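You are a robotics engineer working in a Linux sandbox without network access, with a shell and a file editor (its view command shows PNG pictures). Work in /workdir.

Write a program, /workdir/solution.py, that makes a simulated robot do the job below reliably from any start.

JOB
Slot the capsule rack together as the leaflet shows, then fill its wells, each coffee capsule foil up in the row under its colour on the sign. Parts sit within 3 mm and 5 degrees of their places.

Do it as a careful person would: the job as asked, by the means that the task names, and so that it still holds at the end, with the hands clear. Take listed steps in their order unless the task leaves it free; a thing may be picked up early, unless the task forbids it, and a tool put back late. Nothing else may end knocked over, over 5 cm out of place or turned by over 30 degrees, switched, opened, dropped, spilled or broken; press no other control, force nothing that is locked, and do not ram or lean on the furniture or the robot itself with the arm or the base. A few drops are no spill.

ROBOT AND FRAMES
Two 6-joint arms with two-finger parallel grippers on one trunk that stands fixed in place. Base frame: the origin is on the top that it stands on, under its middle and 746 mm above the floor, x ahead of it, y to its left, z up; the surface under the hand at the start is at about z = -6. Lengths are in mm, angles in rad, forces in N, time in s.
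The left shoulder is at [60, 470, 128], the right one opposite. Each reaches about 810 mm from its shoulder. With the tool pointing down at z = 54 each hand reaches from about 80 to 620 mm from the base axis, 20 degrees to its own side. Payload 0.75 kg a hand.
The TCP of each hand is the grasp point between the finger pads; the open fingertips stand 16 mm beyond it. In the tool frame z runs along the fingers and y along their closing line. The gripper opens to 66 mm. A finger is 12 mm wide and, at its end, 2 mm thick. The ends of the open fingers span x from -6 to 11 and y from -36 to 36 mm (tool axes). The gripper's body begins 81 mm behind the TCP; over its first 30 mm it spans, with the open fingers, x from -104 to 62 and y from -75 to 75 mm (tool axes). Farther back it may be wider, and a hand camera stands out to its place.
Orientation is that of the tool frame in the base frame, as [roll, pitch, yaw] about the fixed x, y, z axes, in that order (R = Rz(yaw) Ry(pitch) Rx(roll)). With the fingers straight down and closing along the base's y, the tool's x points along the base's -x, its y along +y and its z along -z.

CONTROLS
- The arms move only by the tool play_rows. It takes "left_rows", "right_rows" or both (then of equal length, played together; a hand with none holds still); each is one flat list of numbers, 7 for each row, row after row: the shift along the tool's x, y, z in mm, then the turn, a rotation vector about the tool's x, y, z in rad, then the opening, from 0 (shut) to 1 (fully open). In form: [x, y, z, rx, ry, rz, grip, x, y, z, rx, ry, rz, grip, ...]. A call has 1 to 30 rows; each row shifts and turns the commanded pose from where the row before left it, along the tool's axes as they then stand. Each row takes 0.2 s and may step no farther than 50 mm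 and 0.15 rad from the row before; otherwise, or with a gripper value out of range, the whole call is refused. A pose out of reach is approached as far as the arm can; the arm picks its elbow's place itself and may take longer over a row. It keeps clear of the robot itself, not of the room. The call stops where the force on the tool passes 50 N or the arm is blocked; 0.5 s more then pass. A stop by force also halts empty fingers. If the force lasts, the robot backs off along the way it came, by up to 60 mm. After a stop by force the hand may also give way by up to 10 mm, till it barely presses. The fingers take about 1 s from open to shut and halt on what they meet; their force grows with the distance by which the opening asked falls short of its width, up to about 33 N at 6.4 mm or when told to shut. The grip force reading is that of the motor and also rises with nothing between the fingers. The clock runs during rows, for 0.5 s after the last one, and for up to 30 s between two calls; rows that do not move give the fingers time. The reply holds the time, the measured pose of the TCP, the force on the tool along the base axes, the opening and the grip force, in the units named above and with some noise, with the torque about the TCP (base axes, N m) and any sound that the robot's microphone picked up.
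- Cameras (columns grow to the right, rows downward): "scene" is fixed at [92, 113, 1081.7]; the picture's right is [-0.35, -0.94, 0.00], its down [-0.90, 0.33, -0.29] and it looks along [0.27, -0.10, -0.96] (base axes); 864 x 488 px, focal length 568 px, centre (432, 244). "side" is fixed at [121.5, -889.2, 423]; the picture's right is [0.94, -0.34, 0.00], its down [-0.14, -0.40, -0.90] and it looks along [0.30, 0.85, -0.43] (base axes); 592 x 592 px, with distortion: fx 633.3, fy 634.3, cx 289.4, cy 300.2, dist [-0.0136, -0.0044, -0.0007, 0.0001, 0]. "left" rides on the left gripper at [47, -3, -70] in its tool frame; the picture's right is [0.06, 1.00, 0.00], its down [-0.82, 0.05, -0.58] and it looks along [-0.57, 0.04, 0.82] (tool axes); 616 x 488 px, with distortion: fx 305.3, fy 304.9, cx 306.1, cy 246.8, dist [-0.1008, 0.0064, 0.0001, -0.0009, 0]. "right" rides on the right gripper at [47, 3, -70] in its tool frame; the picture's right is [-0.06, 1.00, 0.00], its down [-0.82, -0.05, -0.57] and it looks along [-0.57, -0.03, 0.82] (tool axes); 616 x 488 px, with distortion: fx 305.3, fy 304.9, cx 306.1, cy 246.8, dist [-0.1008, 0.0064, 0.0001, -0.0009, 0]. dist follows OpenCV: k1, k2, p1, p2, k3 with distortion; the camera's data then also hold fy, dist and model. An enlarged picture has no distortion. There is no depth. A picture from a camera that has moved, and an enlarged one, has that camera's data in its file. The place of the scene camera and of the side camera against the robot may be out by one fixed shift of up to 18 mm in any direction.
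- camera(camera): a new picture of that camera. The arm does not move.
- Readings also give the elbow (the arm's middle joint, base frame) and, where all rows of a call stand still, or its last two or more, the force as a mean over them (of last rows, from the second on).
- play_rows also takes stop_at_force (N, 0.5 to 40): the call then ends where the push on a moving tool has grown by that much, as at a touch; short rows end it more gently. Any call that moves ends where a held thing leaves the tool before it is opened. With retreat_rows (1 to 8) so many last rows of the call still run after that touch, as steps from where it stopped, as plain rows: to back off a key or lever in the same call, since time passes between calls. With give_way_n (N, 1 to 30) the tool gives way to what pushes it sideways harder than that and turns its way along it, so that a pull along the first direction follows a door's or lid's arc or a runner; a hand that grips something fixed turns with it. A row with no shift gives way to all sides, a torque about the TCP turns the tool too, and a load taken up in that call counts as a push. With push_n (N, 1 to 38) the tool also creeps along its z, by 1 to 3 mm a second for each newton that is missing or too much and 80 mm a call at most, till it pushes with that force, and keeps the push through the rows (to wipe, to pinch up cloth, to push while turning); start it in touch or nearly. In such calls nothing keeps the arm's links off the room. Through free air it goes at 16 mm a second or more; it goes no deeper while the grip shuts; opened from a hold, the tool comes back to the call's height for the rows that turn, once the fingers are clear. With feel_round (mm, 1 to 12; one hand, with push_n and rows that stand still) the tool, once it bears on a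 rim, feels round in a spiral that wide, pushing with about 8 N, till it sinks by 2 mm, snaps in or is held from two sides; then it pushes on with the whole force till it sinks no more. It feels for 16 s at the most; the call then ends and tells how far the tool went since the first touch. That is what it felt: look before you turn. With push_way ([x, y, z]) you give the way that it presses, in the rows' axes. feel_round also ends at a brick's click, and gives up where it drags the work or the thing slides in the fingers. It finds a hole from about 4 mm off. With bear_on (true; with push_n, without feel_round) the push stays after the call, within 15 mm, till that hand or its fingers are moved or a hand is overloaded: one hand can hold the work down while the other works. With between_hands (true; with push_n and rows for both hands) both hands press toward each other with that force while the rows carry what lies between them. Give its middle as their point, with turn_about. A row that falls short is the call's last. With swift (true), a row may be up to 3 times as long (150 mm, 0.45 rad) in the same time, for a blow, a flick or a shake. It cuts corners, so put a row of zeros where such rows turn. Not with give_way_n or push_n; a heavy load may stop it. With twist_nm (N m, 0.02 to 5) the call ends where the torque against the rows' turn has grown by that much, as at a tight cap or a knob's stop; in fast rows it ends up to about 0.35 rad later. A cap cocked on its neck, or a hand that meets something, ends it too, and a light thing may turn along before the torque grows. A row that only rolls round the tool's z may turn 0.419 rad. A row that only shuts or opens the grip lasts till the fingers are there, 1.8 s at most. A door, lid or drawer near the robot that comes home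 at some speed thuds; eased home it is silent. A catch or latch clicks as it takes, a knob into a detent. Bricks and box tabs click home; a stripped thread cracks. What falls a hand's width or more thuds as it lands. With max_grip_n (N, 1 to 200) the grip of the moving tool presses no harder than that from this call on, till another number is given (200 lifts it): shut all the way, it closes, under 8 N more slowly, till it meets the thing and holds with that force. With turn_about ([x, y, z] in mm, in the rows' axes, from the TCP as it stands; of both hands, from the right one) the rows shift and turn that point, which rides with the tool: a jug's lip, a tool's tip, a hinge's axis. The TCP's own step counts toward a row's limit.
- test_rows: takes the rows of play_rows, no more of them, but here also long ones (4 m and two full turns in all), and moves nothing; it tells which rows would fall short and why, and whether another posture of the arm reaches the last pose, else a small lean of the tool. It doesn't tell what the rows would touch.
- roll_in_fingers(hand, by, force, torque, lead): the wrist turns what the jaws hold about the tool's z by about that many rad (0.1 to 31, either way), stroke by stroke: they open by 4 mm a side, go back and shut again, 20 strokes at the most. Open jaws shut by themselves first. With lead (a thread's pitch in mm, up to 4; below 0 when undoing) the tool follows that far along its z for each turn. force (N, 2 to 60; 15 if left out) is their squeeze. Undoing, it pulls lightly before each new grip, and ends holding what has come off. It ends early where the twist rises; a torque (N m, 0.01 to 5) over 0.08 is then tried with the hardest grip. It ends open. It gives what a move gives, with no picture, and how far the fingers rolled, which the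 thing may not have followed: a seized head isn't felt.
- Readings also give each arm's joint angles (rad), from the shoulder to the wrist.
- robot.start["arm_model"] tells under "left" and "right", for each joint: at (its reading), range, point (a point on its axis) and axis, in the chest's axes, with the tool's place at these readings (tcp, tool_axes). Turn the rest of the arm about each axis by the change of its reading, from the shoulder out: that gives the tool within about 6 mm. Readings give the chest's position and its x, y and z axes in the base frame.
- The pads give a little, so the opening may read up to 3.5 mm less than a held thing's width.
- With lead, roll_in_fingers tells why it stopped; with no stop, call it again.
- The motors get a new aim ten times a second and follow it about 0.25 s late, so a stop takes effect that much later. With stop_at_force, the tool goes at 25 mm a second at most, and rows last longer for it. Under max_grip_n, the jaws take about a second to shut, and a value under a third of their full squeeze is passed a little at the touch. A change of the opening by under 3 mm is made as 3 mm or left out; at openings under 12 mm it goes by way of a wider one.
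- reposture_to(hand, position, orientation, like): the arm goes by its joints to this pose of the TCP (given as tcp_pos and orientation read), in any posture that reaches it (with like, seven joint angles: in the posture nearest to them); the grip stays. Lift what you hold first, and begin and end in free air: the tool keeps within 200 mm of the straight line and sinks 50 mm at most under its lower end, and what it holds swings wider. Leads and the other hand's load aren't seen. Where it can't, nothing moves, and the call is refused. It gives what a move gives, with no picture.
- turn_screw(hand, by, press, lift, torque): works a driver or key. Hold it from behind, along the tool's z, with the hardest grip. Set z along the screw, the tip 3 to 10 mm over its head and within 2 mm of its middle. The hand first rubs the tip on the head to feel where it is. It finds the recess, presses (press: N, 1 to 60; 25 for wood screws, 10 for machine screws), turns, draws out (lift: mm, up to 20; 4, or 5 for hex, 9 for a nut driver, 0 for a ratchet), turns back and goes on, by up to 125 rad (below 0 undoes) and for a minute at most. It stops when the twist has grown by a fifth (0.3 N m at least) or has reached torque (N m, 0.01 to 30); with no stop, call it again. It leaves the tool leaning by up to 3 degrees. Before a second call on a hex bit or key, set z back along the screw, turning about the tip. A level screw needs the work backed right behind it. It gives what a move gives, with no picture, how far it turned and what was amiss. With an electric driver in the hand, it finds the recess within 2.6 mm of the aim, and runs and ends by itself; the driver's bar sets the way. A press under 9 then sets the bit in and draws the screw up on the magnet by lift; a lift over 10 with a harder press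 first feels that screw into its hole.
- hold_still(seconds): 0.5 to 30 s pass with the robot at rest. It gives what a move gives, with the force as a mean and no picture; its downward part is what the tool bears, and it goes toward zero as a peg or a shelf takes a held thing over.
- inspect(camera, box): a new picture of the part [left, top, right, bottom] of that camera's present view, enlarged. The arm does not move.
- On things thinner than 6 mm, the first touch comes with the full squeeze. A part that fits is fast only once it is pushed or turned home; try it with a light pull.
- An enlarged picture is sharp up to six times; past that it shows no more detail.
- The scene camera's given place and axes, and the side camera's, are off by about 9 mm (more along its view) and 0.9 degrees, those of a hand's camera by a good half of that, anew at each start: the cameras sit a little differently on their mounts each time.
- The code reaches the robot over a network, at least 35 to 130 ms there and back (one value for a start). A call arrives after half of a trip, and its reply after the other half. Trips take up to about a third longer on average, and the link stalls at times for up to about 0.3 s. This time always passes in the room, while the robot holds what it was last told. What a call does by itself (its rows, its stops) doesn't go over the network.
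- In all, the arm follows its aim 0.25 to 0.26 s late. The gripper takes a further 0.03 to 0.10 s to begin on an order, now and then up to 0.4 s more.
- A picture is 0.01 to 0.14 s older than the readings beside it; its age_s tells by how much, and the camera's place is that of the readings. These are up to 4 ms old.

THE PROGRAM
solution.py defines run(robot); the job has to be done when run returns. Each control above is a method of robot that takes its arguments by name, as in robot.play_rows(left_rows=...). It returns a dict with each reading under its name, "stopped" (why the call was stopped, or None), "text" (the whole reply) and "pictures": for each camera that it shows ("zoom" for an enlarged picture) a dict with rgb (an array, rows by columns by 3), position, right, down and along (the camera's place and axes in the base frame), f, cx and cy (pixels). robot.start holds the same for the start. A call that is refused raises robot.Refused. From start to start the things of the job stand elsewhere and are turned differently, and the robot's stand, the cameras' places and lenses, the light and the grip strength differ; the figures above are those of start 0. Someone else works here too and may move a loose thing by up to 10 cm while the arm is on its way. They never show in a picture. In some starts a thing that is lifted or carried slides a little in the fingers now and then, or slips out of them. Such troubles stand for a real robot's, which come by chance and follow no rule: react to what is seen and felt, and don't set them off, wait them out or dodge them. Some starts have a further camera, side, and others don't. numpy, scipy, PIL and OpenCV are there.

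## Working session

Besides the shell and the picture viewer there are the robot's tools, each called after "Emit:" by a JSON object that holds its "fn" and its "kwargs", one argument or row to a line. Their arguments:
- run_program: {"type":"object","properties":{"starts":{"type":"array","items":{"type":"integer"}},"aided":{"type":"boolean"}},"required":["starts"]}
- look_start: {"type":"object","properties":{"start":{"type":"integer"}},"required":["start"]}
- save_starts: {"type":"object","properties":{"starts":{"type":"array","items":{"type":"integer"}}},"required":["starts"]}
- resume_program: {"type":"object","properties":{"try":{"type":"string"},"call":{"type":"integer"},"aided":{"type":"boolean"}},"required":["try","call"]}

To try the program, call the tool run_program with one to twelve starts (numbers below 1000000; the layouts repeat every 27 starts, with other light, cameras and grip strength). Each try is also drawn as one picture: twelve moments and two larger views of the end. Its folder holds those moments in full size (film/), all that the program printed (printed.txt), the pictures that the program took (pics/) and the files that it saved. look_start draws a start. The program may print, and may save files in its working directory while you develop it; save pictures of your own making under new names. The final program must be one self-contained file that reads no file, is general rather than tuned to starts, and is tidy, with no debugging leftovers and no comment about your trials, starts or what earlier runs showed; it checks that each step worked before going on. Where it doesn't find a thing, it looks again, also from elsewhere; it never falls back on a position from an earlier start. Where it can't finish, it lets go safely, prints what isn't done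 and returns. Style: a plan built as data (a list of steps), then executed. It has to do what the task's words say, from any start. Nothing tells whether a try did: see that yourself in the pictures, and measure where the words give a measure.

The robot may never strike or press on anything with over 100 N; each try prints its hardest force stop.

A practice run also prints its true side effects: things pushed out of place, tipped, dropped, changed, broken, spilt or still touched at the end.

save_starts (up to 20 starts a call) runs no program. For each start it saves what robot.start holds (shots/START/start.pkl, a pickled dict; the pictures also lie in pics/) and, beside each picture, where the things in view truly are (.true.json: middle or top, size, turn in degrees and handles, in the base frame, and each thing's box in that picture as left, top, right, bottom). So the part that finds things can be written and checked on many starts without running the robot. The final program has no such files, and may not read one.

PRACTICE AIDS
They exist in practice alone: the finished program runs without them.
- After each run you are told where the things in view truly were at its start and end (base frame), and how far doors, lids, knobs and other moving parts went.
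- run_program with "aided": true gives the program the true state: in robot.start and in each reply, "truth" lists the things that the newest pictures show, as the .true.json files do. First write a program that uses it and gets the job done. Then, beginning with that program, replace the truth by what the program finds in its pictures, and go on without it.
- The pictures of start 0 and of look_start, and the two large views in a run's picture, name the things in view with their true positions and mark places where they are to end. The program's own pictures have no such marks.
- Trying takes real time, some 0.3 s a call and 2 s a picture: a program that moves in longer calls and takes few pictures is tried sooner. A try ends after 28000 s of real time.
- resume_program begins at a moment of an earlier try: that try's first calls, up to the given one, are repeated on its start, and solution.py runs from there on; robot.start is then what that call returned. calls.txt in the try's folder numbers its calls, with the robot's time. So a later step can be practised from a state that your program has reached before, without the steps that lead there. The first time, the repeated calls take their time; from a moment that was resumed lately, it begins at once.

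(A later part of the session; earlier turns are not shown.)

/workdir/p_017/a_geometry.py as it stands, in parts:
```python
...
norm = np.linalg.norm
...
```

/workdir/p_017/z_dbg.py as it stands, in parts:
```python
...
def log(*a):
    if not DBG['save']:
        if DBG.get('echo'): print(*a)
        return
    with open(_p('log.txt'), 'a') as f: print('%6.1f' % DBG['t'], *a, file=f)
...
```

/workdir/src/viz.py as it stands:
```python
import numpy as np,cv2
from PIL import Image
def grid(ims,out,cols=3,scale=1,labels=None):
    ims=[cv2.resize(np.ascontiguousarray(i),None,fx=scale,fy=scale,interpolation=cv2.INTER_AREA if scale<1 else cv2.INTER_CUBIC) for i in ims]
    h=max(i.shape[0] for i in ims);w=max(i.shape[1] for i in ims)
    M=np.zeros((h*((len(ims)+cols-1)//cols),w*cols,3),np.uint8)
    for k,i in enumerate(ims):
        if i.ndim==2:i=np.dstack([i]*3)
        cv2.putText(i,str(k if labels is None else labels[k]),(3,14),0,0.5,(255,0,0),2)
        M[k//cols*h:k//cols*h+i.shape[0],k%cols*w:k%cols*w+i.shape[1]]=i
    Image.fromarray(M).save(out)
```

```bash
cd /workdir && cat p/h_skills.py
```

```text
# ------------------------------------------------------------------------------------ skills

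class Worker:
    """Carries out the steps of the plan."""

    def __init__(self, robot):
        self.world = World(robot)
        self.planner = Planner(self.world)
        self.belief, self.arms = self.world.belief, self.world.arms
        self.done = {"foot": self.world.foot}
        self.current = None

    def move(self, arm, goal):
        way = self.planner.route(arm, goal)
        if way is None:
            snapshot(self, "noway", (arm, goal))  #DBG
            raise Trouble(f"there is no clear way for the {arm.hand} arm")
        arm.travel(way)

    def rest_posture(self, arm):
        """Out of the scene camera's way; a hand that holds something stays over the table."""
        outward = -0.25 if self.world.held_by(arm) else 0.9
        return tucked([outward if arm.hand == "left" else -outward, 0, 0, 0, 0, 0])

    def park(self, arm):
        if abs(arm.q - self.rest_posture(arm)).max() > 0.15:
            self.move(arm, self.rest_posture(arm))

    def clear_view(self):
        for arm in self.arms:
            arm.rest()
            arm.travel([arm.q - (0, 0.25, 0, 0, 0, 0), tucked(arm.q), self.rest_posture(arm)])

    def survey(self):
        world = self.world
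        missing = world.find(world.scene, [world.foot, world.holder])
        world.find_mat()
        self.search(missing)
        world.find(world.scene, world.parts[len(RACKED):])

    def find_the_rest(self):
        self.search([part for part in self.world.parts if part.parent is None])

    def search(self, things):
        """Finds things with the scene camera, or else with the hand cameras from all over the table."""
        world = self.world
        missing = things and world.find(world.scene, things)
        spots = [world.mat.pose() @ shift(x, y) for x in (-260, -60, 130) for y in (-380, -190, 0, 190, 380)]
        while missing and spots:
            spots.sort(key=lambda T: -norm((T - missing[0].pose())[:2, 3]))
            square = apply(spots.pop(), FOOT.corners[1::2])
            arm = self.arms[int(square[:, Y].mean() < 0)]
            if self.watch(arm, square, ranges=[(300, 450)]):
                missing = world.find(arm.camera, missing)
                self.park(arm)
        if missing:
            raise Trouble("not found: " + ", ".join(thing.name for thing in missing))

    def withdraw(self):
        """Takes both hands up and out of the way, with what they still hold."""
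        for arm in self.arms:
            arm.rest()
            arm.lead, arm.stalls, part = Lead(arm.hand), 0, self.world.held_by(arm)
            if part and not self.holds(arm):
                part.T, part.parent, part = part.pose(), None, None
            if not part and not arm.opening:
                arm.load = arm.NO_LOAD
                arm.grip(arm.width + 8)
            solids, load = self.planner.obstacles([arm, part]), part and (part.T, part.shape)
            if self.planner.clearance(arm, arm.q[None], arm.width, solids, load)[0] < 8:
                arm.glide(self.clear_of(arm, arm.tool.pose()), 6)
        for arm in sorted(self.arms, key=lambda arm: -arm.tool.pose()[Z, 3]):
            self.park(arm)

    def take_stock(self):
        """Looks whether everything is where it is thought to be, and finds anew what isn't.
        Gives the steps whose parts have left their seats; those that nothing was built on are to be done again."""
        world = self.world
        self.withdraw()
        astray = world.missed([world.foot, *world.loose], [world.scene])
        if world.foot in astray:
            world.loosen(world.foot, spread((40, 40, 0), (0, 0, 0.15)))
        for base in (world.foot, world.holder):
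            things = [thing for thing in world.things if base in thing.lineage()]
            seen = world.measure(world.view(world.scene, things))
            astray += [thing for thing in things if seen[thing] is False]
        fitted = {name: part for name, part in self.done.items() if part in world.parts}
        amiss = [name for name, part in fitted.items() if part in astray or not self.sits(part)]
        for name in amiss:
            log("AMISS", name, fitted[name] in astray, log6(inv(self.seat_of(fitted[name])) @ fitted[name].pose()) * U)  #DBG
            if fitted[name].shape is list(fitted.values())[-1].shape:
                del self.done[name]
        self.search([part for part in world.parts if part not in self.done.values()
                     and (part.parent is None or part in astray or part is self.current and part in world.loose)])
        return amiss

    def last_look(self):
        if amiss := self.take_stock():
            raise Trouble("not in place: " + ", ".join(amiss))

    def recover(self):
        """Gets ready to go on after a trouble; if that came before the work began, all is learnt anew."""
        if "calibration" in self.done:
            self.take_stock()
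        else:
            self.__init__(self.world.robot)

    def give_up(self):
        """Puts down what the hands hold, and takes them away."""
        self.withdraw()
        for arm in self.arms:
            if part := self.world.held_by(arm):
                self.put_down(arm, part, self.planner.stopover(part, None))
                self.park(arm)

    def calibrate(self):
        """Each hand looks at the foot and at a part on its side, from postures that differ much."""
        world, rewind = self.world, self.belief.bookmark()
        world.record = []
        dump(world)  #DBG
        for arm in self.arms:
            shelves = [part for part in world.things if part.shape is SHELF]
            near = min([world.holder] + shelves, key=lambda t: norm(t.pose()[:2, 3] - SHOULDER[arm.hand][:2, 3] - (400, 0)))
            good = 0
            for thing, count in ((world.foot, 6), (near, 2)):
                views = self.planner.vantages(arm, apply(thing.pose(), thing.shape.corners[1::2]), (200, 340))
                most = max((share for _, share in views), default=0)
                views = [q for q, share in views if share >= 0.7 * most]
                chosen = []
                while views and len(chosen) < count:
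                    views.sort(key=lambda q: norm((np.array([arm.q, *chosen]) - q) * (2, 2, 2, 1.5, 1.5, 0.6), axis=1).min())
                    chosen.append(views.pop())
                while chosen:
                    chosen.sort(key=lambda q: -abs(q - arm.q).max())
                    way = self.planner.route(arm, chosen.pop(), insist=False)
                    if way is not None:
                        arm.travel(way)
                        good += bool(world.look(arm.camera, thing, margin=45 if good < 2 else 15))
            self.park(arm)
        cameras = world.replay(rewind)
        if min(cameras.count(arm.camera) for arm in self.arms) < 5:
            raise Trouble("the hands' pictures don't agree")
        world.unpack_holder()
        dump(world)  #DBG

    def watch(self, arm, points, facing=None, extra=(), ranges=((170, 270), (250, 420))):
        """Brings the arm's camera to where it sees these points well; False if there is no such place."""
        arm.opening = arm.FULL_OPENING
        for distances in ranges:
            views = self.planner.vantages(arm, points, distances, facing, extra)
            for q, share in sorted(views, key=lambda view: 0.02 * norm(view[0] - arm.q) - view[1])[:4]:
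                way = self.planner.route(arm, q, insist=False) if share > 0.35 else None
                if way is not None:
                    arm.travel(way)
                    return True
        return False

    def read_sign(self):
        sign = self.done["sign"]
        spots = np.array([np.linspace(p.mean(0) - (18, 0, 0), p.mean(0) + (18, 0, 0), 12) for p in PATCHES])
        for arm in self.arms:
            if self.watch(arm, apply(sign.pose(), np.vstack(spots)), -sign.pose()[:3, Y]):
                picture = self.world.photograph(arm.camera, apply(sign.pose(), 1.2 * SIGN.corners))
                self.world.measure([(picture, sign)])
                colours = [picture.flavour(apply(inv(arm.camera.pose()) @ sign.pose(), row)) for row in spots]
                log("sign", colours)  #DBG
                if set(colours) == set(HUES):
                    return colours
                self.park(arm)
        raise Trouble("the sign couldn't be read")

    def clear_of(self, arm, T):
        """The pose in the clear from which the tool goes straight to T, or to which it leaves."""
        part = self.world.held_by(arm)
        out = self.planner.way_out(arm, T, arm.grasp.opening if part else arm.opening,
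                                   self.planner.obstacles([part, *self.arms]), part and (part.T, part.shape))
        return shift(z=30) @ T if out is None else out

    def holds(self, arm):
        return abs(arm.width - arm.grasp.width) < 2.5 + 0.12 * arm.grasp.width

    def close_on(self, arm, part, grasp):
        handling, arm.grasp = HANDLING[part.shape], grasp
        arm.grip(0, max_grip_n=handling.force)
        if not self.holds(arm):
            arm.grip(grasp.opening)
            raise Trouble(f"the fingers missed the {part.name}")
        on_part = adjoint(grasp.T)
        self.world.loosen(part, on_part @ spread((0.7, 1.2, 0.5), (0.02, 0.02, 0.015)) @ on_part.T)
        self.belief.attach(part, arm.tool)
        arm.load = (handling.mass, part.T[:3, 3])

    def let_go(self, arm, part, support):
        self.belief.attach(part, support)
        arm.load = arm.NO_LOAD
        arm.grip(min(arm.grasp.opening, arm.grasp.width + 10))
        self.world.loosen(part, spread(1, (0.03, 0.03 if part.shape is CAPSULE else 0.01, 0.01)))

    def pick(self, arm, part, grasp):
        """Takes the part up; if it turns out to lie otherwise than was planned for, the hand stays above it."""
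        log("PICK", arm.hand, part.name, log6(grasp.T @ DOWN) * U, "at", part.pose()[:3, 3])  #DBG
        world, planned = self.world, part.pose() @ grasp.T

        def target():
            if not world.look(arm.camera, part):
                raise Trouble(f"the {part.name} isn't where it was")
            return part.pose() @ grasp.T

        self.park(world.other(arm))
        arm.opening = grasp.opening
        start = self.clear_of(arm, planned)
        self.move(arm, arm.joints_for(start))
        near = [t for t in world.loose if t is not part and t.shape.distance((inv(t.pose()) @ planned)[None, :3, 3]) < 130]
        for thing in world.missed(near, [world.scene, arm.camera]):
            raise Trouble(f"the {thing.name} isn't where it was")
        world.loosen(part, world.play(part))
        T = target()
        if length_of((T - planned) @ shift(z=-60)) > 7:
            return
        back = unit((start - planned)[:3, 3])
        over = shift(*back * min(length_of(start - planned), (14 if part.shape in (SHELF, CAPSULE) else 26) / back[Z]))
        arm.glide(over @ T)
        T, tolerance = target(), np.array([1.2, 1, 1.2, 0.03, 0.03, 0.02])
        arm.steer(arm.tool, over @ T, 1.5 * tolerance, 3)
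        arm.glide(shift(*2 * back) @ T, 6)
        arm.steer(arm.tool, T, tolerance, 5)
        self.close_on(arm, part, grasp)
        arm.glide(self.clear_of(arm, arm.tool.pose()), 6)
        self.check_hold(arm, part)

    def check_hold(self, arm, part, cameras=()):
        """Sees how the part sits in the fingers, between which it may have slid or turned."""
        if not self.holds(arm):
            raise Trouble(f"the {part.name} has left the fingers")
        sights = [sight for camera in cameras or [arm.camera] for sight in self.world.view(camera, [part])]
        for scale in (1, 10):
            self.world.loosen(part, self.world.play(part) * scale ** 2)
            if self.world.measure(sights)[part] is not False:
                log("   in hand", log6(inv(arm.grasp.T) @ inv(part.T)) * U, arm.width)  #DBG
                return
        raise Trouble(f"the {part.name} isn't seen in the fingers")

    def aim(self, arm, part, T):
        """Of the turns that leave the part's looks as they are, the one that suits the arm best at T."""
        found = shared_grasp(Holds(self.planner, arm, part, T, as_held=True))
        if not found:
            raise Trouble(f"the {arm.hand} arm can't bring the {part.name} to its place")
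        return found[1].T @ part.T

    def carry(self, arm, part, T, step=6, **options):
        """Takes the held part straight to T."""
        if leeway(arm.joints_for(T @ inv(part.T))) < -0.04:
            raise Trouble(f"the {part.name} has turned too far in the fingers")
        arm.glide(T @ inv(part.T), step, **options)

    def lower(self, arm, part, T):
        """Lowers the held part toward T, a few millimetres at a time, until something bears it."""
        height = np.inf
        while height - (height := (part.pose() - T)[Z, 3]) > 2 and height > 0.3:
            self.carry(arm, part, shift(z=max(height - 8, -3)) @ T, 20, free=False)

    def put_down(self, arm, part, move):
        if not move:
            raise Trouble(f"there is no place to put the {part.name} down")
        log("PUT", arm.hand, part.name, move.place[:3, 3])  #DBG
        place = move.place @ self.aim(arm, part, move.place)
        self.move(arm, arm.joints_for(self.clear_of(arm, place @ inv(part.T))))
        self.check_hold(arm, part)
        self.carry(arm, part, shift(z=6) @ place)
        arm.steer(part, shift(z=4) @ place, np.array([3, 3, 2, 0.02, 0.01, 0.1]), 3)
        self.lower(arm, part, shift(z=-1) @ place)
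        self.let_go(arm, part, self.world.ground)
        arm.glide(self.clear_of(arm, arm.tool.pose()), 6)
        self.world.look(arm.camera, part)

    def hand_over(self, giver, part, move):
        log("HANDOVER", giver.hand, part.name, log6(move.handover.T @ DOWN) * U, log6(move.place) * U)  #DBG
        taker, grasp = self.world.other(giver), move.handover
        self.park(taker)
        self.move(giver, giver.joints_for(move.place @ inv(part.T)))
        self.check_hold(giver, part)
        self.world.look(self.world.scene, part)
        taker.opening = grasp.opening
        self.move(taker, taker.joints_for(part.pose() @ grasp.T @ shift(z=-60)))
        for back in (30, 0):
            self.world.look(taker.camera, part)
            T = part.pose() @ grasp.T @ shift(z=-back)
            taker.glide(T, 8)
            taker.steer(taker.tool, T, np.array([1.5, 1, 1.5, 0.03, 0.04, 0.02]), 4)
        self.close_on(taker, part, grasp)
        giver.load = giver.NO_LOAD
        giver.grip(giver.grasp.opening)
        giver.glide(giver.tool.pose() @ shift(z=-60), 10)
        self.park(giver)
        self.check_hold(taker, part)

    def seat_of(self, part):
        """The part's place on what bears it; one that spans the sides follows them where they stand a little off."""
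        T = part.guides[0].pose() @ part.seat
        if len(part.guides) == 1:
            return T
        left, right = (apply(inv(T) @ side.pose() @ inv(self.seat_of(side)) @ T, (x, 0, 0))
                       for side, x in zip(part.guides[1:], (-SPAN, SPAN)))
        return T @ shift(*(left + right)[:2] / 2) @ turn(Z, (right - left)[Y] / (2 * SPAN))

    def proud(self, part):
        """How high the higher end of the part stands over its seat."""
        error = inv(self.seat_of(part)) @ part.pose()
        return apply(error, part.shape.bounds * (1, 0, 0))[:, Z].max()

    def sits(self, part, lenience=1.0):
        """Whether the part is at its place, and all the way down."""
        error = inv(part.guides[0].pose() @ part.seat) @ part.pose()
        return max(norm(error[:2, 3]) / 3, self.proud(part) / 3, np.degrees(np.arccos(min(error[Z, Z], 1))) / 5) < lenience

    def ease_in(self, arm, part, T, entry, cameras):
        """Takes the held part past a height over its seat T at which it enters a guide. Where it catches,
        it is rubbed about under a light push, ever wider. False if that doesn't help."""
        sole = Node("sole", part, shift(z=part.shape.bounds[0, Z]))
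        arm.steer(sole, shift(z=entry) @ T @ sole.T, HANDLING[part.shape].tolerance, 7, hover=4)
        # The first millimetres are made by the shoulder alone, as that lands the truest.
        dip = (entry - 3 + (T - part.pose())[Z, 3]) / arm.motions(sole)[Z, 1]
        arm.follow([arm.q + (0, dip, 0, 0, 0, 0)], free=False)
        log("   dip", log6(inv(T @ sole.T) @ sole.pose()) * U)  #DBG
        x, y, yaw = np.sin(np.outer((3, 2, 4), np.linspace(0, 2 * np.pi, 30)))
        for rub in [I4[None]] + [shift(reach * x, reach * y) @ turn(Z, reach * yaw / SPAN) for reach in (1.5, 3.5)]:
            height = min(entry - 5, (part.pose() - T)[Z, 3])
            arm.follow(arm.joints_for(shift(z=height) @ T @ rub @ inv(part.T)), free=False)
            self.check_hold(arm, part, cameras)
            log("   rub", len(rub), log6(inv(T @ sole.T) @ sole.pose()) * U, "proud %.1f" % (self.proud(part) - entry))  #DBG
            if self.proud(part) < entry - 2:
                return True
        return False

    def insert(self, arm, part):
        """Lowers the held part into its seat, watching it against the parts that guide it."""
        log("INSERT", arm.hand, part.name)  #DBG
        world, entries, helper = self.world, HANDLING[part.shape].entries, self.world.other(arm)
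        symmetry = self.aim(arm, part, self.seat_of(part))
        cameras = [arm.camera]

        def goal(height=0):
            if "bias" in OPT and world.carrier(part): return shift(z=height) @ self.seat_of(part) @ exp6(OPT["bias"]) @ symmetry  #DBG
            return shift(z=height) @ self.seat_of(part) @ symmetry

        def observe():
            sights = world.view(world.scene, [world.foot, part], [world.foot, *part.guides])
            for camera in cameras:
                sights += world.view(camera, [part], part.guides, margin=30)
            seen = world.measure(sights)
            log("   off", log6(inv(self.seat_of(part) @ symmetry) @ part.pose()) * U)  #DBG
            for thing in (part.guides[0], part):
                if seen[thing] is False:
                    raise Trouble(f"the {thing.name} isn't where it should be")

        self.park(helper)
        high = self.clear_of(arm, goal() @ inv(part.T))
        lane = self.planner.lane(arm, goal(entries[0] + 9) @ inv(part.T), high)
        self.move(arm, arm.joints_for(lane @ high))
        if part.shape is not CAPSULE:
            rim = part.shape.points(22)
            rim = apply(goal(entries[0] + 3), rim[rim[:, Z] < rim[:, Z].min() + 1])
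            if self.watch(helper, rim, extra=arm.solids(arm.joints_for(goal() @ inv(part.T)))):
                cameras.insert(0, helper.camera)
        self.check_hold(arm, part, cameras)
        observe()
        self.carry(arm, part, lane @ goal(entries[0] + 9))
        for _ in range(5):
            self.carry(arm, part, goal(entries[0] + 7), 20)
            world.loosen(part, world.play(part) / 9)
            observe()
            if all(self.ease_in(arm, part, goal(), entry, cameras) for entry in entries):
                self.lower(arm, part, goal())
            for thing in (part, *part.guides):
                world.loosen(thing, world.play(thing) / (9 if thing is world.foot else 2))
            observe()
            if self.sits(part, lenience=1.5):
                break
            log("AGAIN")  #DBG
            self.carry(arm, part, goal(entries[0] + 10), 4)
            self.check_hold(arm, part, cameras)
        else:
            raise Trouble(f"the {part.name} doesn't go in")
        self.let_go(arm, part, part.guides[0])
        self.belief.update(part.parent, part, inv(part.parent.pose()) @ goal(), np.linalg.inv(2 * world.play(part)))
        arm.glide(self.clear_of(arm, arm.tool.pose()), 6)
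        observe()
        if not self.sits(part):
            raise Trouble(f"the {part.name} hasn't stayed in its seat")

    def bring(self, part):
        """Takes the part to its seat, by way of a stopover or of the other hand where one arm can't."""
        planner = self.planner
        for _ in range(10):
            carrier, seat = self.world.carrier(part), self.seat_of(part)
            move = (planner.direct(part, seat) or planner.stopover(part, seat)
                    or planner.handover(part, seat) or planner.handover(part, None))
            if not move:
                break
            if not carrier:
                self.pick(move.arm, part, move.grasp)
            elif move.handover:
                self.hand_over(carrier, part, move)
            elif move.place is not None:
                self.put_down(carrier, part, move)
            else:
                return self.insert(carrier, part)
        raise Trouble(f"no way was found to bring the {part.name} to its place")

    def fit(self, shape, seat, guides, column=None):
        """Fits a part of this shape; its seat is given on the first guide. A capsule has its column's colour."""
        guides = [self.done[name] for name in guides]
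        colour, T = None if column is None else self.done["reading the sign"][column], guides[0].pose() @ seat
        free = [part for part in self.world.things
                if part.shape is shape and part.colour == colour and part not in self.done.values()]
        free = [part for part in free if length_of(part.pose() - T) < 25] or free
        if self.current not in free:
            self.current = min(free, key=lambda part: (move.cost if (move := self.planner.direct(part, T)) else 99)
                               + length_of(part.pose() - T) / 300)
        self.current.seat, self.current.guides = seat, guides
        self.bring(self.current)
        return self.current
```

```bash
cd /workdir && ls runs | tail -12; ls runs/017_start107 runs/017_start107/film; cat ins lg sh; cat src/dbg.py; df -h /workdir | tail -1
```

```text
015_start19
015_start4
015_start6
016_start11
016_start19
016_start4
017_start107
017_start118
017_start122
017_start125
017_start129
017_start130
runs/017_start107:
calls.txt
film
film.png
layout.pkl
log.txt
o
pics
printed.txt
s
solution.py
trace.pkl

runs/017_start107/film:
00_0s.png
01_27s.png
02_72s.png
03_106s.png
04_151s.png
05_187s.png
06_266s.png
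07_337s.png
08_480s.png
09_602s.png
10_784s.png
11_845s.png
#!/usr/bin/env python
# compact summary of insertions
import sys,re,glob
for r in sys.argv[1:]:
  for f in sorted(glob.glob(f'/workdir/runs/{r}/log.txt')):
    print('==',f.split('/')[3],end='');last=''
    for l in open(f):
        w=l.split()
        if len(w)<2: continue
        if w[1]=='=====':
            print(last+'\n'+w[0],w[2],end=' ');last=''
        elif w[1] in('PICK','PUT','HANDOVER'):print(w[1]+w[2][0],end=' ')
        elif w[1]=='rub':print(('r' if w[2]!='1' else '')+w[-1],end=' ')
        elif w[1]=='AGAIN':print('AGAIN@'+w[0],end=' ')
        elif w[1] in('MOVED','TROUBLE','AMISS','STOP'):print('<'+' '.join(w).replace("'",'').replace('capsule','c')[:110]+'>',end=' ')
        elif w[1]=='off':last='off '+' '.join('%.0f'%float(x) if i>2 else x for i,x in enumerate(re.findall(r'-?\d+\.\d*',l.split('off')[1])[:5]))
    print(last)
#!/bin/bash
# lg run t0 t1 [all]
awk -v a=$2 -v b=$3 '$1>=a && $1<=b' /workdir/runs/$1/log.txt | { if [ -z "$4" ]; then grep -v "     #.*[0-9]$" ; else cat; fi; } | sed 's/ +- .*//; s/  */ /g; s/\[ /[/; s/ \]/]/; s/capsule/c/g' | cut -c1-150
#!/usr/bin/env python
import sys;sys.path.insert(0,'/workdir/src')
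from dbg import *
a=sys.argv;ns=[int(x) if ':' not in x else (x.split(':')[0],int(x.split(':')[1])) for x in a[2:]]
sheet(a[1],ns,*((2,620) if len(ns)<=4 else (3,432)))
import sys;sys.path[:0]=['/workdir','/workdir/src']
import os;os.environ['OPENBLAS_NUM_THREADS']='1'
import pickle,time
from sol import *
from viz import grid
np.set_printoptions(precision=2,suppress=True,linewidth=170)
U=np.array([1,1,1,1e3,1e3,1e3])
def campose(p):
    T=shift(*p['position']);u,_,v=np.linalg.svd(np.column_stack([p['right'],p['down'],p['along']]));T[:3,:3]=u@v;return T
def paint(img,pic,shape,T,solids=(),col=(0,255,0),k=1):
    P,_,_=pic.visible(shape,T,solids,3/k)
    for u in (pic.pixels(apply(T,P))*k).astype(int): img[u[1],u[0]]=col
    return img
def data(s,r='007'): return pickle.load(open(f'/workdir/runs/{r}_start{s}/data.pkl','rb'))
def shapefit(model,g,views,sigs=(4,3,2,1.5,1,1,.7,.7),prior=3.0):
    """views: dict(pic,T,cov,solids)"""
    g=np.array(g,float);g0=g.copy()
    for sig in sigs:
        sh=model(g);ds=[model(g+0.01*e) for e in np.eye(len(g))]
        H=np.eye(len(g))/prior**2;b=(g0-g)/prior**2
        for v in views:
            pic=v['pic'];v.setdefault('T0',v['T']);so=v.get('solids',())
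            f=pic.refine(sh,v['T'],v['T0'],v['cov'],so);v['T']=f.T;v['score']=f.score
            if not f.count: continue
            eye=inv(f.T)[:3,3];E=sh.edges_from(eye);dE=np.array([(d.edges_from(eye)-E)/.01 for d in ds])
            P,A,e=pic.visible(sh,f.T,so,5);t=(norm(P-E[e,0],axis=1)/norm(E[e,1]-E[e,0],axis=1))[:,None]
            u,n,J=pic.linearise(f.T,P,A);J=np.einsum('ni,nij->nj',n,J);r,q=pic.nearest_edges(u,n,sig)
            Jg=np.einsum('nj,gnj->ng',J[:,:3],dE[:,e,0]*(1-t)+dE[:,e,1]*t)
            w=q/edge_variance(u,n,e,norm(J[:,:3],axis=1))/(1+(r/sig)**2)**2
            Ai=np.linalg.inv((J.T*w)@J+np.linalg.inv(v['cov']));C=(Jg.T*w)@J
            H+=(Jg.T*w)@Jg-C@Ai@C.T;b+=(Jg.T*w)@r-C@Ai@((J.T*w)@r-np.linalg.inv(v['cov'])@log6(inv(v['T0'])@f.T))
        g=g+np.linalg.solve(H,b)
    return g,np.sqrt(np.diag(np.linalg.inv(H))),np.array([v['score'] for v in views])
def truths(S):
    TR={}
    for t in S['truth']: TR.setdefault(t['name'],[]).append(shift(*t['centre'])@turn(Z,np.radians(t['yaw'])))
    return TR
def own(h,w=66): return [(inv(HAND_CAMERA[h]),fingers(w)[0]),(inv(HAND_CAMERA[h]),fingers(max(w-10,0))[0])]
import json,glob
def loadpic(run,n):
    """n-th picture (as numbered in log.txt) of a run"""
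    f=sorted(glob.glob(f'/workdir/runs/{run}/pics/*_zoom.png'),key=lambda f:int(os.path.basename(f).split('_')[0]))[n-1]
    d=json.load(open(f[:-4]+'.json'));d['rgb']=cv2.imread(f)[...,::-1].copy();return d
def sheet(run,ns,cols=3,w=432,out='/tmp/a.png'):
    ims=[]
    for n in ns:
        r,k=(run,n) if isinstance(n,int) else n
        im=cv2.imread(f'/workdir/runs/{r}/o/{k:03d}.jpg');im=cv2.resize(im,(w,int(w*im.shape[0]/im.shape[1])),interpolation=cv2.INTER_AREA)
        c=np.zeros((int(w*.8),w,3),np.uint8);c[:im.shape[0]]=im[:c.shape[0]];cv2.putText(c,str(k) if r==run else f'{r[9:]}:{k}',(3,16),0,.6,(0,255,255),2);ims.append(c)
    while len(ims)%cols: ims.append(ims[0]*0)
    cv2.imwrite(out,np.vstack([np.hstack(ims[i:i+cols]) for i in range(0,len(ims),cols)]))
def loadtrace(run):
    f=open(f'/workdir/runs/{run}/trace.pkl','rb');L=[]
    while True:
        try:L.append(pickle.load(f))
        except EOFError:return L
def forces(run,lo=0,hi=1e9,thr=22):
    for t,h,tg,b,q,lead,ways,free,n,load,w,F in loadtrace(run):
        if lo<=t<=hi and (norm(F)>thr or (free and abs(q-tg).max()>.03)):print('%.1f'%t,h,'free' if free else 'contact','err',((q-tg)*1e3).round(),'F',F,'tcp',forward(h,q)[:3,3].round())
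/dev/vda        252G  7.1G   75G   9% /
```

View /workdir/runs/017_start107/film.png

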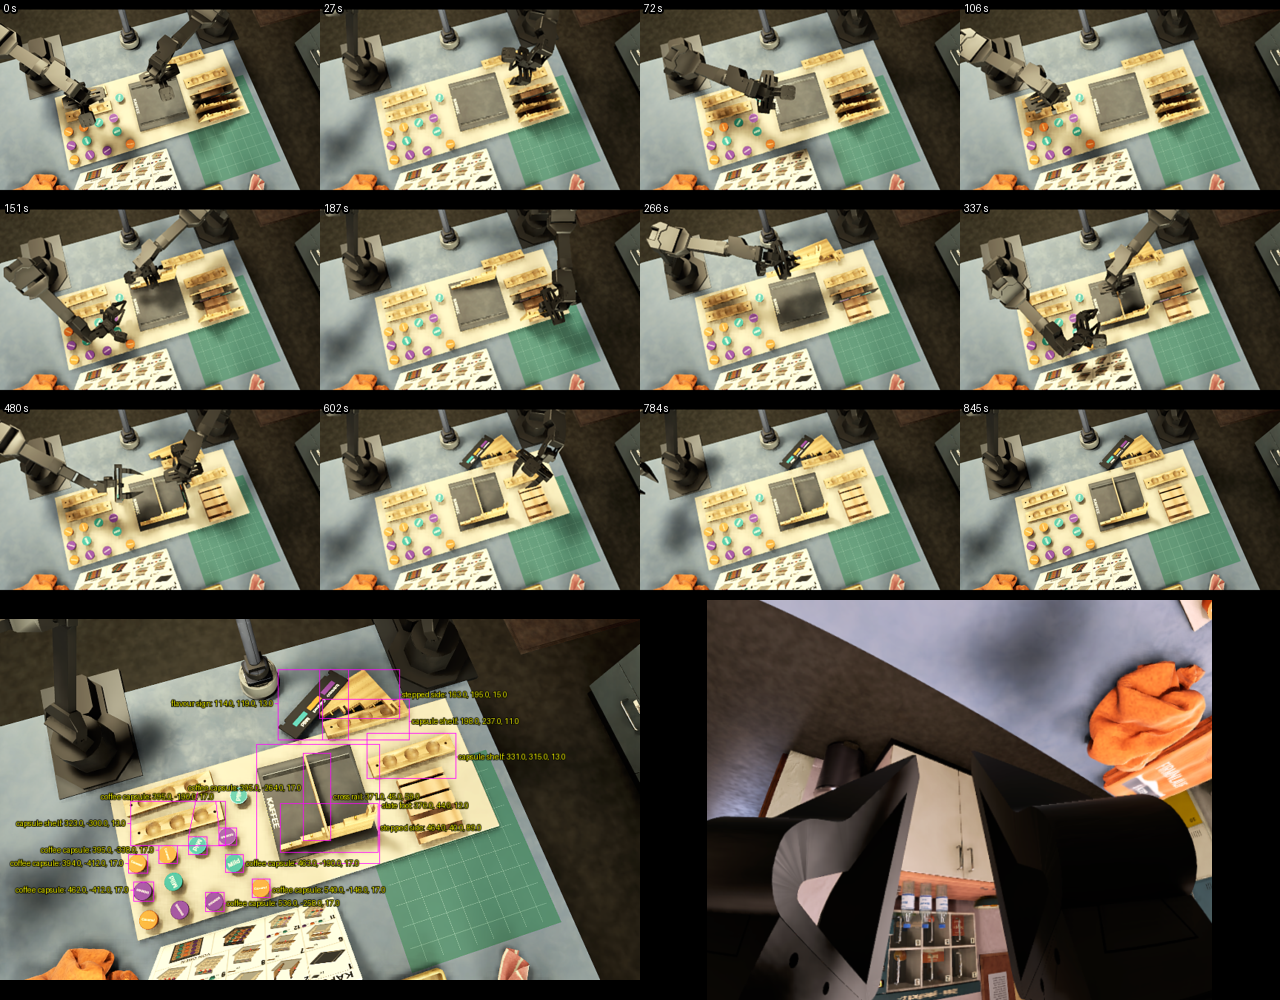

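```bash
cd /workdir && ./lg 017_start107 165 275 all | cut -c1-130 | head -90; cat runs/017_start107/printed.txt | head -20
```

```text
 176.3 present {}
 176.3 #60 left side 2 0.71/138 [0. 0.2 0.6 3. 2.7 1.5] 1
 177.7 #61 left side 2 0.69/153 [0.1 -0.3 -0.4 0.9 0.9 2.] 1
 177.7 steer 0 [-0.4 0.6 -0.4 -2.7 -0.5 -2.4]
 183.3 steer 4 [-0.3 -1.1 1. 12. 0.7 0.4]
 183.3 grip 0 -> 11.8 25.0 None
 187.2 #62 left side 2 0.71/193 [-0. -0.6 0.1 8.4 -1.7 0.1] 0
 187.2 in hand [1. 0. -2.9 -15.1 -0.5 -2.9] 11.8
 187.2 PUT left side 2 [114.1 187.4 75.2]
 187.2 STOP time: 199.0
 187.2 TROUBLE the left arm was stopped: stopped in row 10 (left hand): the held thing left the tool; the commanded pose is now th
 187.2 ===== 5_1r right side cpu 17 calls 127
 187.2 grip 8.0 -> 7.9 0.1 None
 208.4 present {'foot': [74], 'shelf 1': [82], 'shelf 2': [77], 'shelf 3': [76], 'shelf 4': [67], 'purple c 1': [88], 'purple c 2'
 208.4 #64 scene foot 0.76/411 [0.1 0.1 0.2 0.4 -0.7 -0.3] 0
 208.4 #64 scene side 1 0.82/166 [-0.2 -0.1 -0. 2.2 -1. -0.8] 1
 208.4 #65 scene holder 0.66/164 [0.3 -0.1 -0. -0.3 0.3 -0.9] 1
 208.4 #65 scene rail 0.86/191 [0.3 0.2 0. 1.1 1.3 -0.8] 0
 208.4 #65 scene sign 0.74/201 [0.2 0. -0.2 1. -1. -0.3] 0
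 221.7 no side 2 at [275.8 16.2 83.2] 0.52 69
 239.2 #72 left side 2 0.73/105 [-0. 0. -0.1 -6.3 0.1 11.3] 2
 244.3 ===== 5_1 right side cpu 21 calls 150
 244.3 PICK right side 2 [16.2 0. -10. -1074.5 0. 2952.1] at [275. 47.3 83.]
 250.8 present {'shelf 4': [68, 67]}
 250.8 #75 right side 2 0.96/59 [2.4 -1.8 0.9 2.6 -10.5 -8.9] 5
 252.4 #76 right side 2 0.81/65 [0. -0.2 0.3 0. -6.2 -0.] 0
 254.1 steer 2 [0.2 -0.4 -0.2 11.5 1.6 -2.4]
 257.4 steer 2 [-0.3 -0.2 -0.4 0.9 -5.7 1.4]
 257.4 grip 0 -> 11.8 24.7 None
 265.7 #77 right side 2 0.60/358 [0.3 -0.6 2.8 0.6 7.4 -1.9] 4
 265.7 in hand [-1.6 0.4 2. 0.7 13. 0.6] 11.8
 265.7 INSERT right side 2
 273.7 #78 left side 2 0.90/175 [-1.3 -1.1 1.9 11. 10. 4.9] 5
 273.7 #79 right side 2 0.65/358 [-0.6 0.1 0.9 -6. 1.3 -2.2] 4
 273.7 in hand [-1.7 0.2 3.9 -4.9 22.8 0.4] 11.8
 273.7 #80 scene foot 0.76/243 [-0.1 0.1 0.2 0.3 -0.5 1.5] 1
 273.7 #80 scene side 2 0.79/120 [0. -0.2 0.1 -5. 0.4 -0.4] 1
 273.7 #81 left foot 0.79/304 [0.3 0.5 -0.2 3.5 -1.8 -0.1] 2
 273.7 #81 left side 2 0.87/141 [-0. 0. -0.1 2.7 -0.8 1.] 1
 273.7 #82 right foot 0.94/89 [0.1 -0.1 -0.3 -0.8 -0.3 0.6] 1
 273.7 #82 right side 2 0.68/359 [-0.1 -0. 0.1 -0.8 -0.5 -0.5] 0
 273.7 off [-2.3 -3.1 33.3 -3.3 6.3 -0.8]
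right side: the left arm was stopped: stopped in row 10 (left hand): the held thing left the tool; the commanded pose is now the measured one
sign: the sign doesn't go in
sign: there is no clear way for the left arm
sign: the fingers missed the sign
sign: the fingers missed the sign
sign: the fingers missed the sign
Not done: sign, top shelf, second shelf, third shelf, bottom shelf, reading the sign, capsule 1 of the top shelf, capsule 2 of the top shelf, capsule 3 of the top shelf, capsule 1 of the second shelf, capsule 2 of the second shelf, capsule 3 of the second shelf, capsule 1 of the third shelf, capsule 2 of the third shelf, capsule 3 of the third shelf, capsule 1 of the bottom shelf, capsule 2 of the bottom shelf, capsule 3 of the bottom shelf, last look
```

```bash
cd /workdir && for f in runs/*/log.txt; do echo $f $(tail -1 $f | cut -c1-7) $(grep -c "PICK" $f) picks $(grep "TROUBLE" $f | grep -c "left the") slips; done; grep -h "TROUBLE" runs/*/log.txt | grep "left the" | cut -c1-150; ls; ls shots | head -40
```

```text
runs/008_start3/log.txt 106.9 0 picks 0 slips
runs/009_start3/log.txt 137.5 0 picks 0 slips
runs/010_start3/log.txt 373.8 6 picks 0 slips
runs/011_start0/log.txt 393.4 3 picks 0 slips
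runs/011_start1/log.txt 802.3 13 picks 0 slips
runs/011_start12/log.txt 134.5 1 picks 0 slips
runs/011_start2/log.txt 859.1 11 picks 0 slips
runs/011_start20/log.txt 903.3 15 picks 0 slips
runs/011_start3/log.txt 444.8 5 picks 0 slips
runs/011_start5/log.txt 208.0 2 picks 0 slips
runs/011_start9/log.txt 145.2 1 picks 0 slips
runs/015_start11/log.txt 1069.6 18 picks 0 slips
runs/015_start13/log.txt 971.7 18 picks 0 slips
runs/015_start16/log.txt 822.3 13 picks 0 slips
runs/015_start19/log.txt 712.4 10 picks 0 slips
runs/015_start4/log.txt 1207.8 20 picks 1 slips
runs/015_start6/log.txt 661.5 8 picks 1 slips
runs/016_start11/log.txt 648.0 7 picks 0 slips
runs/016_start19/log.txt 452.7 6 picks 0 slips
runs/016_start4/log.txt 470.9 6 picks 0 slips
runs/017_start107/log.txt 832.8 9 picks 1 slips
runs/017_start118/log.txt 1168.0 21 picks 0 slips
runs/017_start122/log.txt 1023.1 21 picks 0 slips
runs/017_start125/log.txt 1512.1 31 picks 0 slips
runs/017_start129/log.txt 1037.4 21 picks 0 slips
runs/017_start130/log.txt 1014.0 21 picks 0 slips
1199.4 TROUBLE the right arm was stopped: stopped (right hand): the held thing left the tool; the commanded pose is now the measured one
 464.6 TROUBLE the rail has left the fingers
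 187.2 TROUBLE the left arm was stopped: stopped in row 10 (left hand): the held thing left the tool; the commanded pose is now the measured one
build.py
e1.py
e2.py
e3.py
ed.py
ins
lg
mock.py
mont.py
opt.json
p
p_011
p_015
p_017
pics
runs
sh
shots
sol.py
solution.py
src
start0
t1.py
t10.py
t11.py
t12.py
t13.py
t14.py
t15.py
t16.py
t17.py
t18.py
t19.py
t2.py
t20.py
t21.py
t22.py
t23.py
t24.py
t25.py
t26.py
t27.py
t28.py
t29.py
t3.py
t30.py
t31.py
t32.py
t4.py
t5.py
t6.py
t7.py
t8.py
tr.py
v
0
1
10
11
12
13
14
15
16
17
18
19
2
20
21
22
23
24
25
26
27
28
29
3
30
31
32
33
34
35
36
37
38
39
4
5
6
7
8
9
```

```bash
cd /workdir && ./ins '017_start118' '017_start130' | awk '/==/ || /</ || /AGAIN/' | cut -c1-420; grep -B1 -A22 "STOP" runs/017_start107/log.txt | head -40 | cut -c1-200
```

```text
== 017_start118
545.6 13_0 PICKr <574.9 TROUBLE the purple c 4 has turned too far in the fingers> off -2. -1.2 49.7 -14 149
1025.0 24_0 PICKr <1060.6 TROUBLE the shelf 1 isnt where it should be> off 0.2 -0.3 13.8 4 2
1071.5 24_1 <1082.0 TROUBLE the shelf 1 isnt where it should be> off -0.3 -3.1 14.8 7 7
1093.0 24_2 <1103.5 TROUBLE the shelf 1 isnt where it should be> off -0.5 -0.1 13.9 2 4
1114.5 24_3 <1125.1 TROUBLE the shelf 1 isnt where it should be> off -0.3 -0.2 14.8 -1 7
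== 017_start130
570.1 14_0 PICKr -3.5 <600.8 MOVED [shelf 2, foot] 12.3 [foot 0.54/235 0, shelf 2 0.46/137 2, shelf 2 0.47/443 32, orange c 2 0.59/48> <607.1 MOVED [shelf 2] 19.0 [shelf 2 0.76/187 62, shelf 2 0.32/431 0]> off 0.3 0.1 0. 0 5
607.1 15_0 PICKr -4.7 <645.4 TROUBLE the teal c 3 isnt where it should be> off -0.1 0.2 -0.3 17 -3
920.0 23_0 PICKr <927.6 MOVED [right hand] 1.2 [orange c 1 0.02/107 0]> <927.6 TROUBLE the orange c 1 isnt where it was> 
 187.2 PUT left side 2 [114.1 187.4  75.2]
 187.2 STOP time: 199.0
left_tcp_pos: [111.8, 210.2, 101.0]
left_orientation: [-3.128, -0.163, 1.58]
left_force: [-0.3, 2.2, -1.1]
left_ft_torque: [-0.23, 0.01, 0.0]
left_gripper_width: 0.0
left_grip_force: 19.2
left_joint angles: [1.386, -0.101, 0.0, 2.136, -0.016, 1.271, -0.171]
left_elbow: [65.1, 442.0, 432.8]
right_tcp_pos: [188.4, -632.7, 351.9]
right_orientation: [-3.138, 0.445, 2.248]
right_force: [0.4, 0.7, 1.4]
right_ft_torque: [0.1, 0.03, 0.0]
right_gripper_width: 66.0
right_grip_force: 0.1
right_joint angles: [-0.904, -0.695, 0.0, 1.796, 0.002, 1.595, -0.01]
right_elbow: [-30.0, -355.1, 396.9]
left joints allow a turn about the tool's z of: [2.793, -3.142]
chest position: [-0.1, 0.1, 128.0]
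chest axes: [[1.0, 0.0, 0.0], [0.0, 1.0, 0.0], [0.0, 0.0, 1.0]]
stopped in row 10 (left hand): the held thing left the tool; the commanded pose is now the measured one
 187.2 TROUBLE the left arm was stopped: stopped in row 10 (left hand): the held thing left the tool; the commanded pose is now the measured one
 187.2 ===== 5_1r right side cpu 17 calls 127
```

```bash
cd /workdir && ./lg 015_start4 1175 1208 | cut -c1-140 | tail -22; echo; ./lg 015_start6 425 470 | cut -c1-140 | tail -25; tail -5 runs/017_start107/calls.txt; sed -n 120,130p runs/017_start107/calls.txt | cut -c1-300
```

```text
1181.3 down [-0. 1.5 23.4 15.7 5.9 -10.4]
1181.3 in hand [-4.8 0.8 17.7 -124.6 242.3 24.5] 37.6
1181.3 MOVED shelf 1 3
1181.3 off [-2.5 2.8 23.5 24.7 17. -16.7]
1181.3 AGAIN
1182.9 in hand [-4.8 0.9 17.7 -143.8 243.8 11.2] 37.6
1183.8 MOVED shelf 1 1
1183.8 off [-3.1 2.6 22.9 22.5 -11.2 7.7]
1193.9 steer 11 [-0.5 -1.1 9.6 -6.4 17.6 54.4]
1194.7 dip [-1.6 2.4 22.7 33.5 -16.4 -49.7]
1195.6 down [-2.9 3.3 23.1 24.5 2.9 -3.7]
1195.6 in hand [-5.1 0.9 18.6 -145.6 250.3 16.6] 37.6
1195.6 off [-2.4 2.8 24. 16.2 8.4 3.5]
1195.6 AGAIN
1197.2 in hand [-5.6 1. 19.6 -151. 247.4 25.8] 37.5
1198.2 MOVED shelf 1 1
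1198.2 off [-1.1 2.6 25.8 -21.1 26.2 3.4]
1199.4 STOP time: 1200.4
1199.4 TROUBLE the right arm was stopped: stopped (right hand): the held thing left the tool; the commanded pose is now the measured one
1199.4 ===== 17_4r c 3 of the second shelf cpu 110 calls 1072
1199.4 grip 30.1 -> 30.2 0.0 None
1207.8 TROUBLE the right arm did not get where it was sent

 425.1 steer 11 [0.7 -0.8 -0.4 10.3 -12.2 2.2]
 425.9 dip [-0.1 1.7 11.3 -3.9 8.6 -2.2]
 426.7 down [1.4 1.6 10.1 12.2 -6.4 -2.]
 426.7 in hand [-0.4 -0.2 2.5 -1.3 -28.6 0.6] 11.6
 426.7 off [1.1 1.8 10.5 19.8 0. 0.8]
 426.7 AGAIN
 428.2 in hand [-0.3 -0.2 2.4 -4.7 -27.8 0.1] 11.6
 429.1 off [0.5 -0.4 17.3 3. 0.3 4.4]
 438.5 steer 11 [-0.1 0.4 0.6 4.1 -5.7 -0.2]
 439.3 dip [-0.4 -0. 7.5 -5.4 8.2 -1.8]
 440.9 down [0.4 0.2 0.6 6. -2.6 -1.]
 440.9 in hand [-0.9 -0.2 2.7 -4.3 -24.4 1.7] 11.6
 440.9 off [0.6 0.1 0.5 4. 0.8 0.3]
 440.9 grip 22 -> 21.4 0.1 None
 447.0 off [0.5 0.1 0.4 -3.8 1.2 -1.5]
 447.0 ===== 5_1 rail cpu 37 calls 410
 447.0 INSERT left rail
 464.6 TROUBLE the rail has left the fingers
 464.6 ===== 5_2r rail cpu 38 calls 414
597 836.7 s play_rows
598 837.8 s hold_still
599 838.8 s hold_still
600 841.4 s play_rows
601 844.7 s play_rows
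120 181.7 s reposture_to
121 182.5 s reposture_to
122 183.3 s reposture_to
123 185.0 s play_rows
124 187.2 s play_rows
125 187.2 s inspect
126 196.0 s play_rows
127 199.0 s play_rows
128 200.1 s hold_still
129 200.8 s reposture_to
130 202.4 s play_rows
```

```bash
cd /workdir && cat > slides.py <<'E'
import re,glob,sys,numpy as np
for f in sorted(glob.glob('/workdir/runs/%s/log.txt'%sys.argv[1])):
    last=None;name=''
    out=[]
    for l in open(f):
        w=l.split()
        if len(w)>1 and w[1]=='PICK': last=None;name=' '.join(w[3:5])
        if 'in hand' in l:
            v=np.array([float(x) for x in re.findall(r'-?\d+\.\d*(?:e[-+]\d+)?',l.split('in hand')[1])])[:6]
            if len(v)<6: continue
            d=v-(last if last is not None else 0)
            if np.linalg.norm(d[:3])>4.5 or np.linalg.norm(d[3:5])>(120 if 'caps' in name else 60): out.append('%s %s %s%s'%(w[0],name,'first' if last is None else '',d.round().astype(int)))
            last=v
    print(f.split('/')[3],*out,sep='\n   ')
E
python slides.py '01[567]*'
```

```text
015_start11
   344.7 sign [ first[ -4   0   3   7 113 -14]
   364.4 sign [ [  6  -1   0  -6 -64  16]
   517.8 shelf 4 [ 1  0 -5 31  7  4]
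   558.3 shelf 1 [  0   0  -5  19 -23   1]
   1009.6 orange capsule [ -2   0  12  77 -48   7]
015_start13
   746.9 teal capsule [   0   -2    1 -204  -55  -50]
   952.2 teal capsule [   1   -2   -1 -149  -10  -33]
015_start16
   186.6 side 1 [  9   0 -17  16  87  -3]
   228.8 side 2 [-1  0  5 -1 12 -2]
   780.0 purple capsule [  0   0  15  13  12 -14]
015_start19
015_start4
   346.1 rail [ [  2  -1 -10 -11 -12   1]
   755.1 teal capsule [   2   -2   -1 -158 -105 -117]
   1153.5 teal capsule [ -6   0  16 -74 288  70]
015_start6
   291.6 rail [ [  1   0  -5 -31  49 -14]
   300.4 rail [ [-5  1  5 59 65 34]
   312.0 rail [ [ -1   0   1 -12 -99  -9]
   315.3 rail [ [  0   0  -1 -43  93  -6]
   330.1 rail [ [  1   1   0  76 -32  21]
   333.3 rail [ [  0   0   0  -4 -86  -6]
   342.5 rail [ [-1  1  0 21 79  0]
   345.9 rail [ [  1  -1   0 -22 -88   0]
   354.1 rail [ [ 0  0  0 16 73  0]
   357.4 rail [ [   1   -1    0  -16 -120    0]
016_start11
   301.9 side 2 [  0   0  -6   8 -40   4]
   313.6 side 2 [-1  0  7 -3 28 -4]
016_start19
016_start4
   167.2 side 1 [ -1   0  -4 -22 -45   2]
   386.4 shelf 3 [  1   0  -5 -11   0  -3]
017_start107
017_start118
017_start122
017_start125
017_start129
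017_start130
   497.6 shelf 4 first[ -5   5  -2 296 309  46]
```

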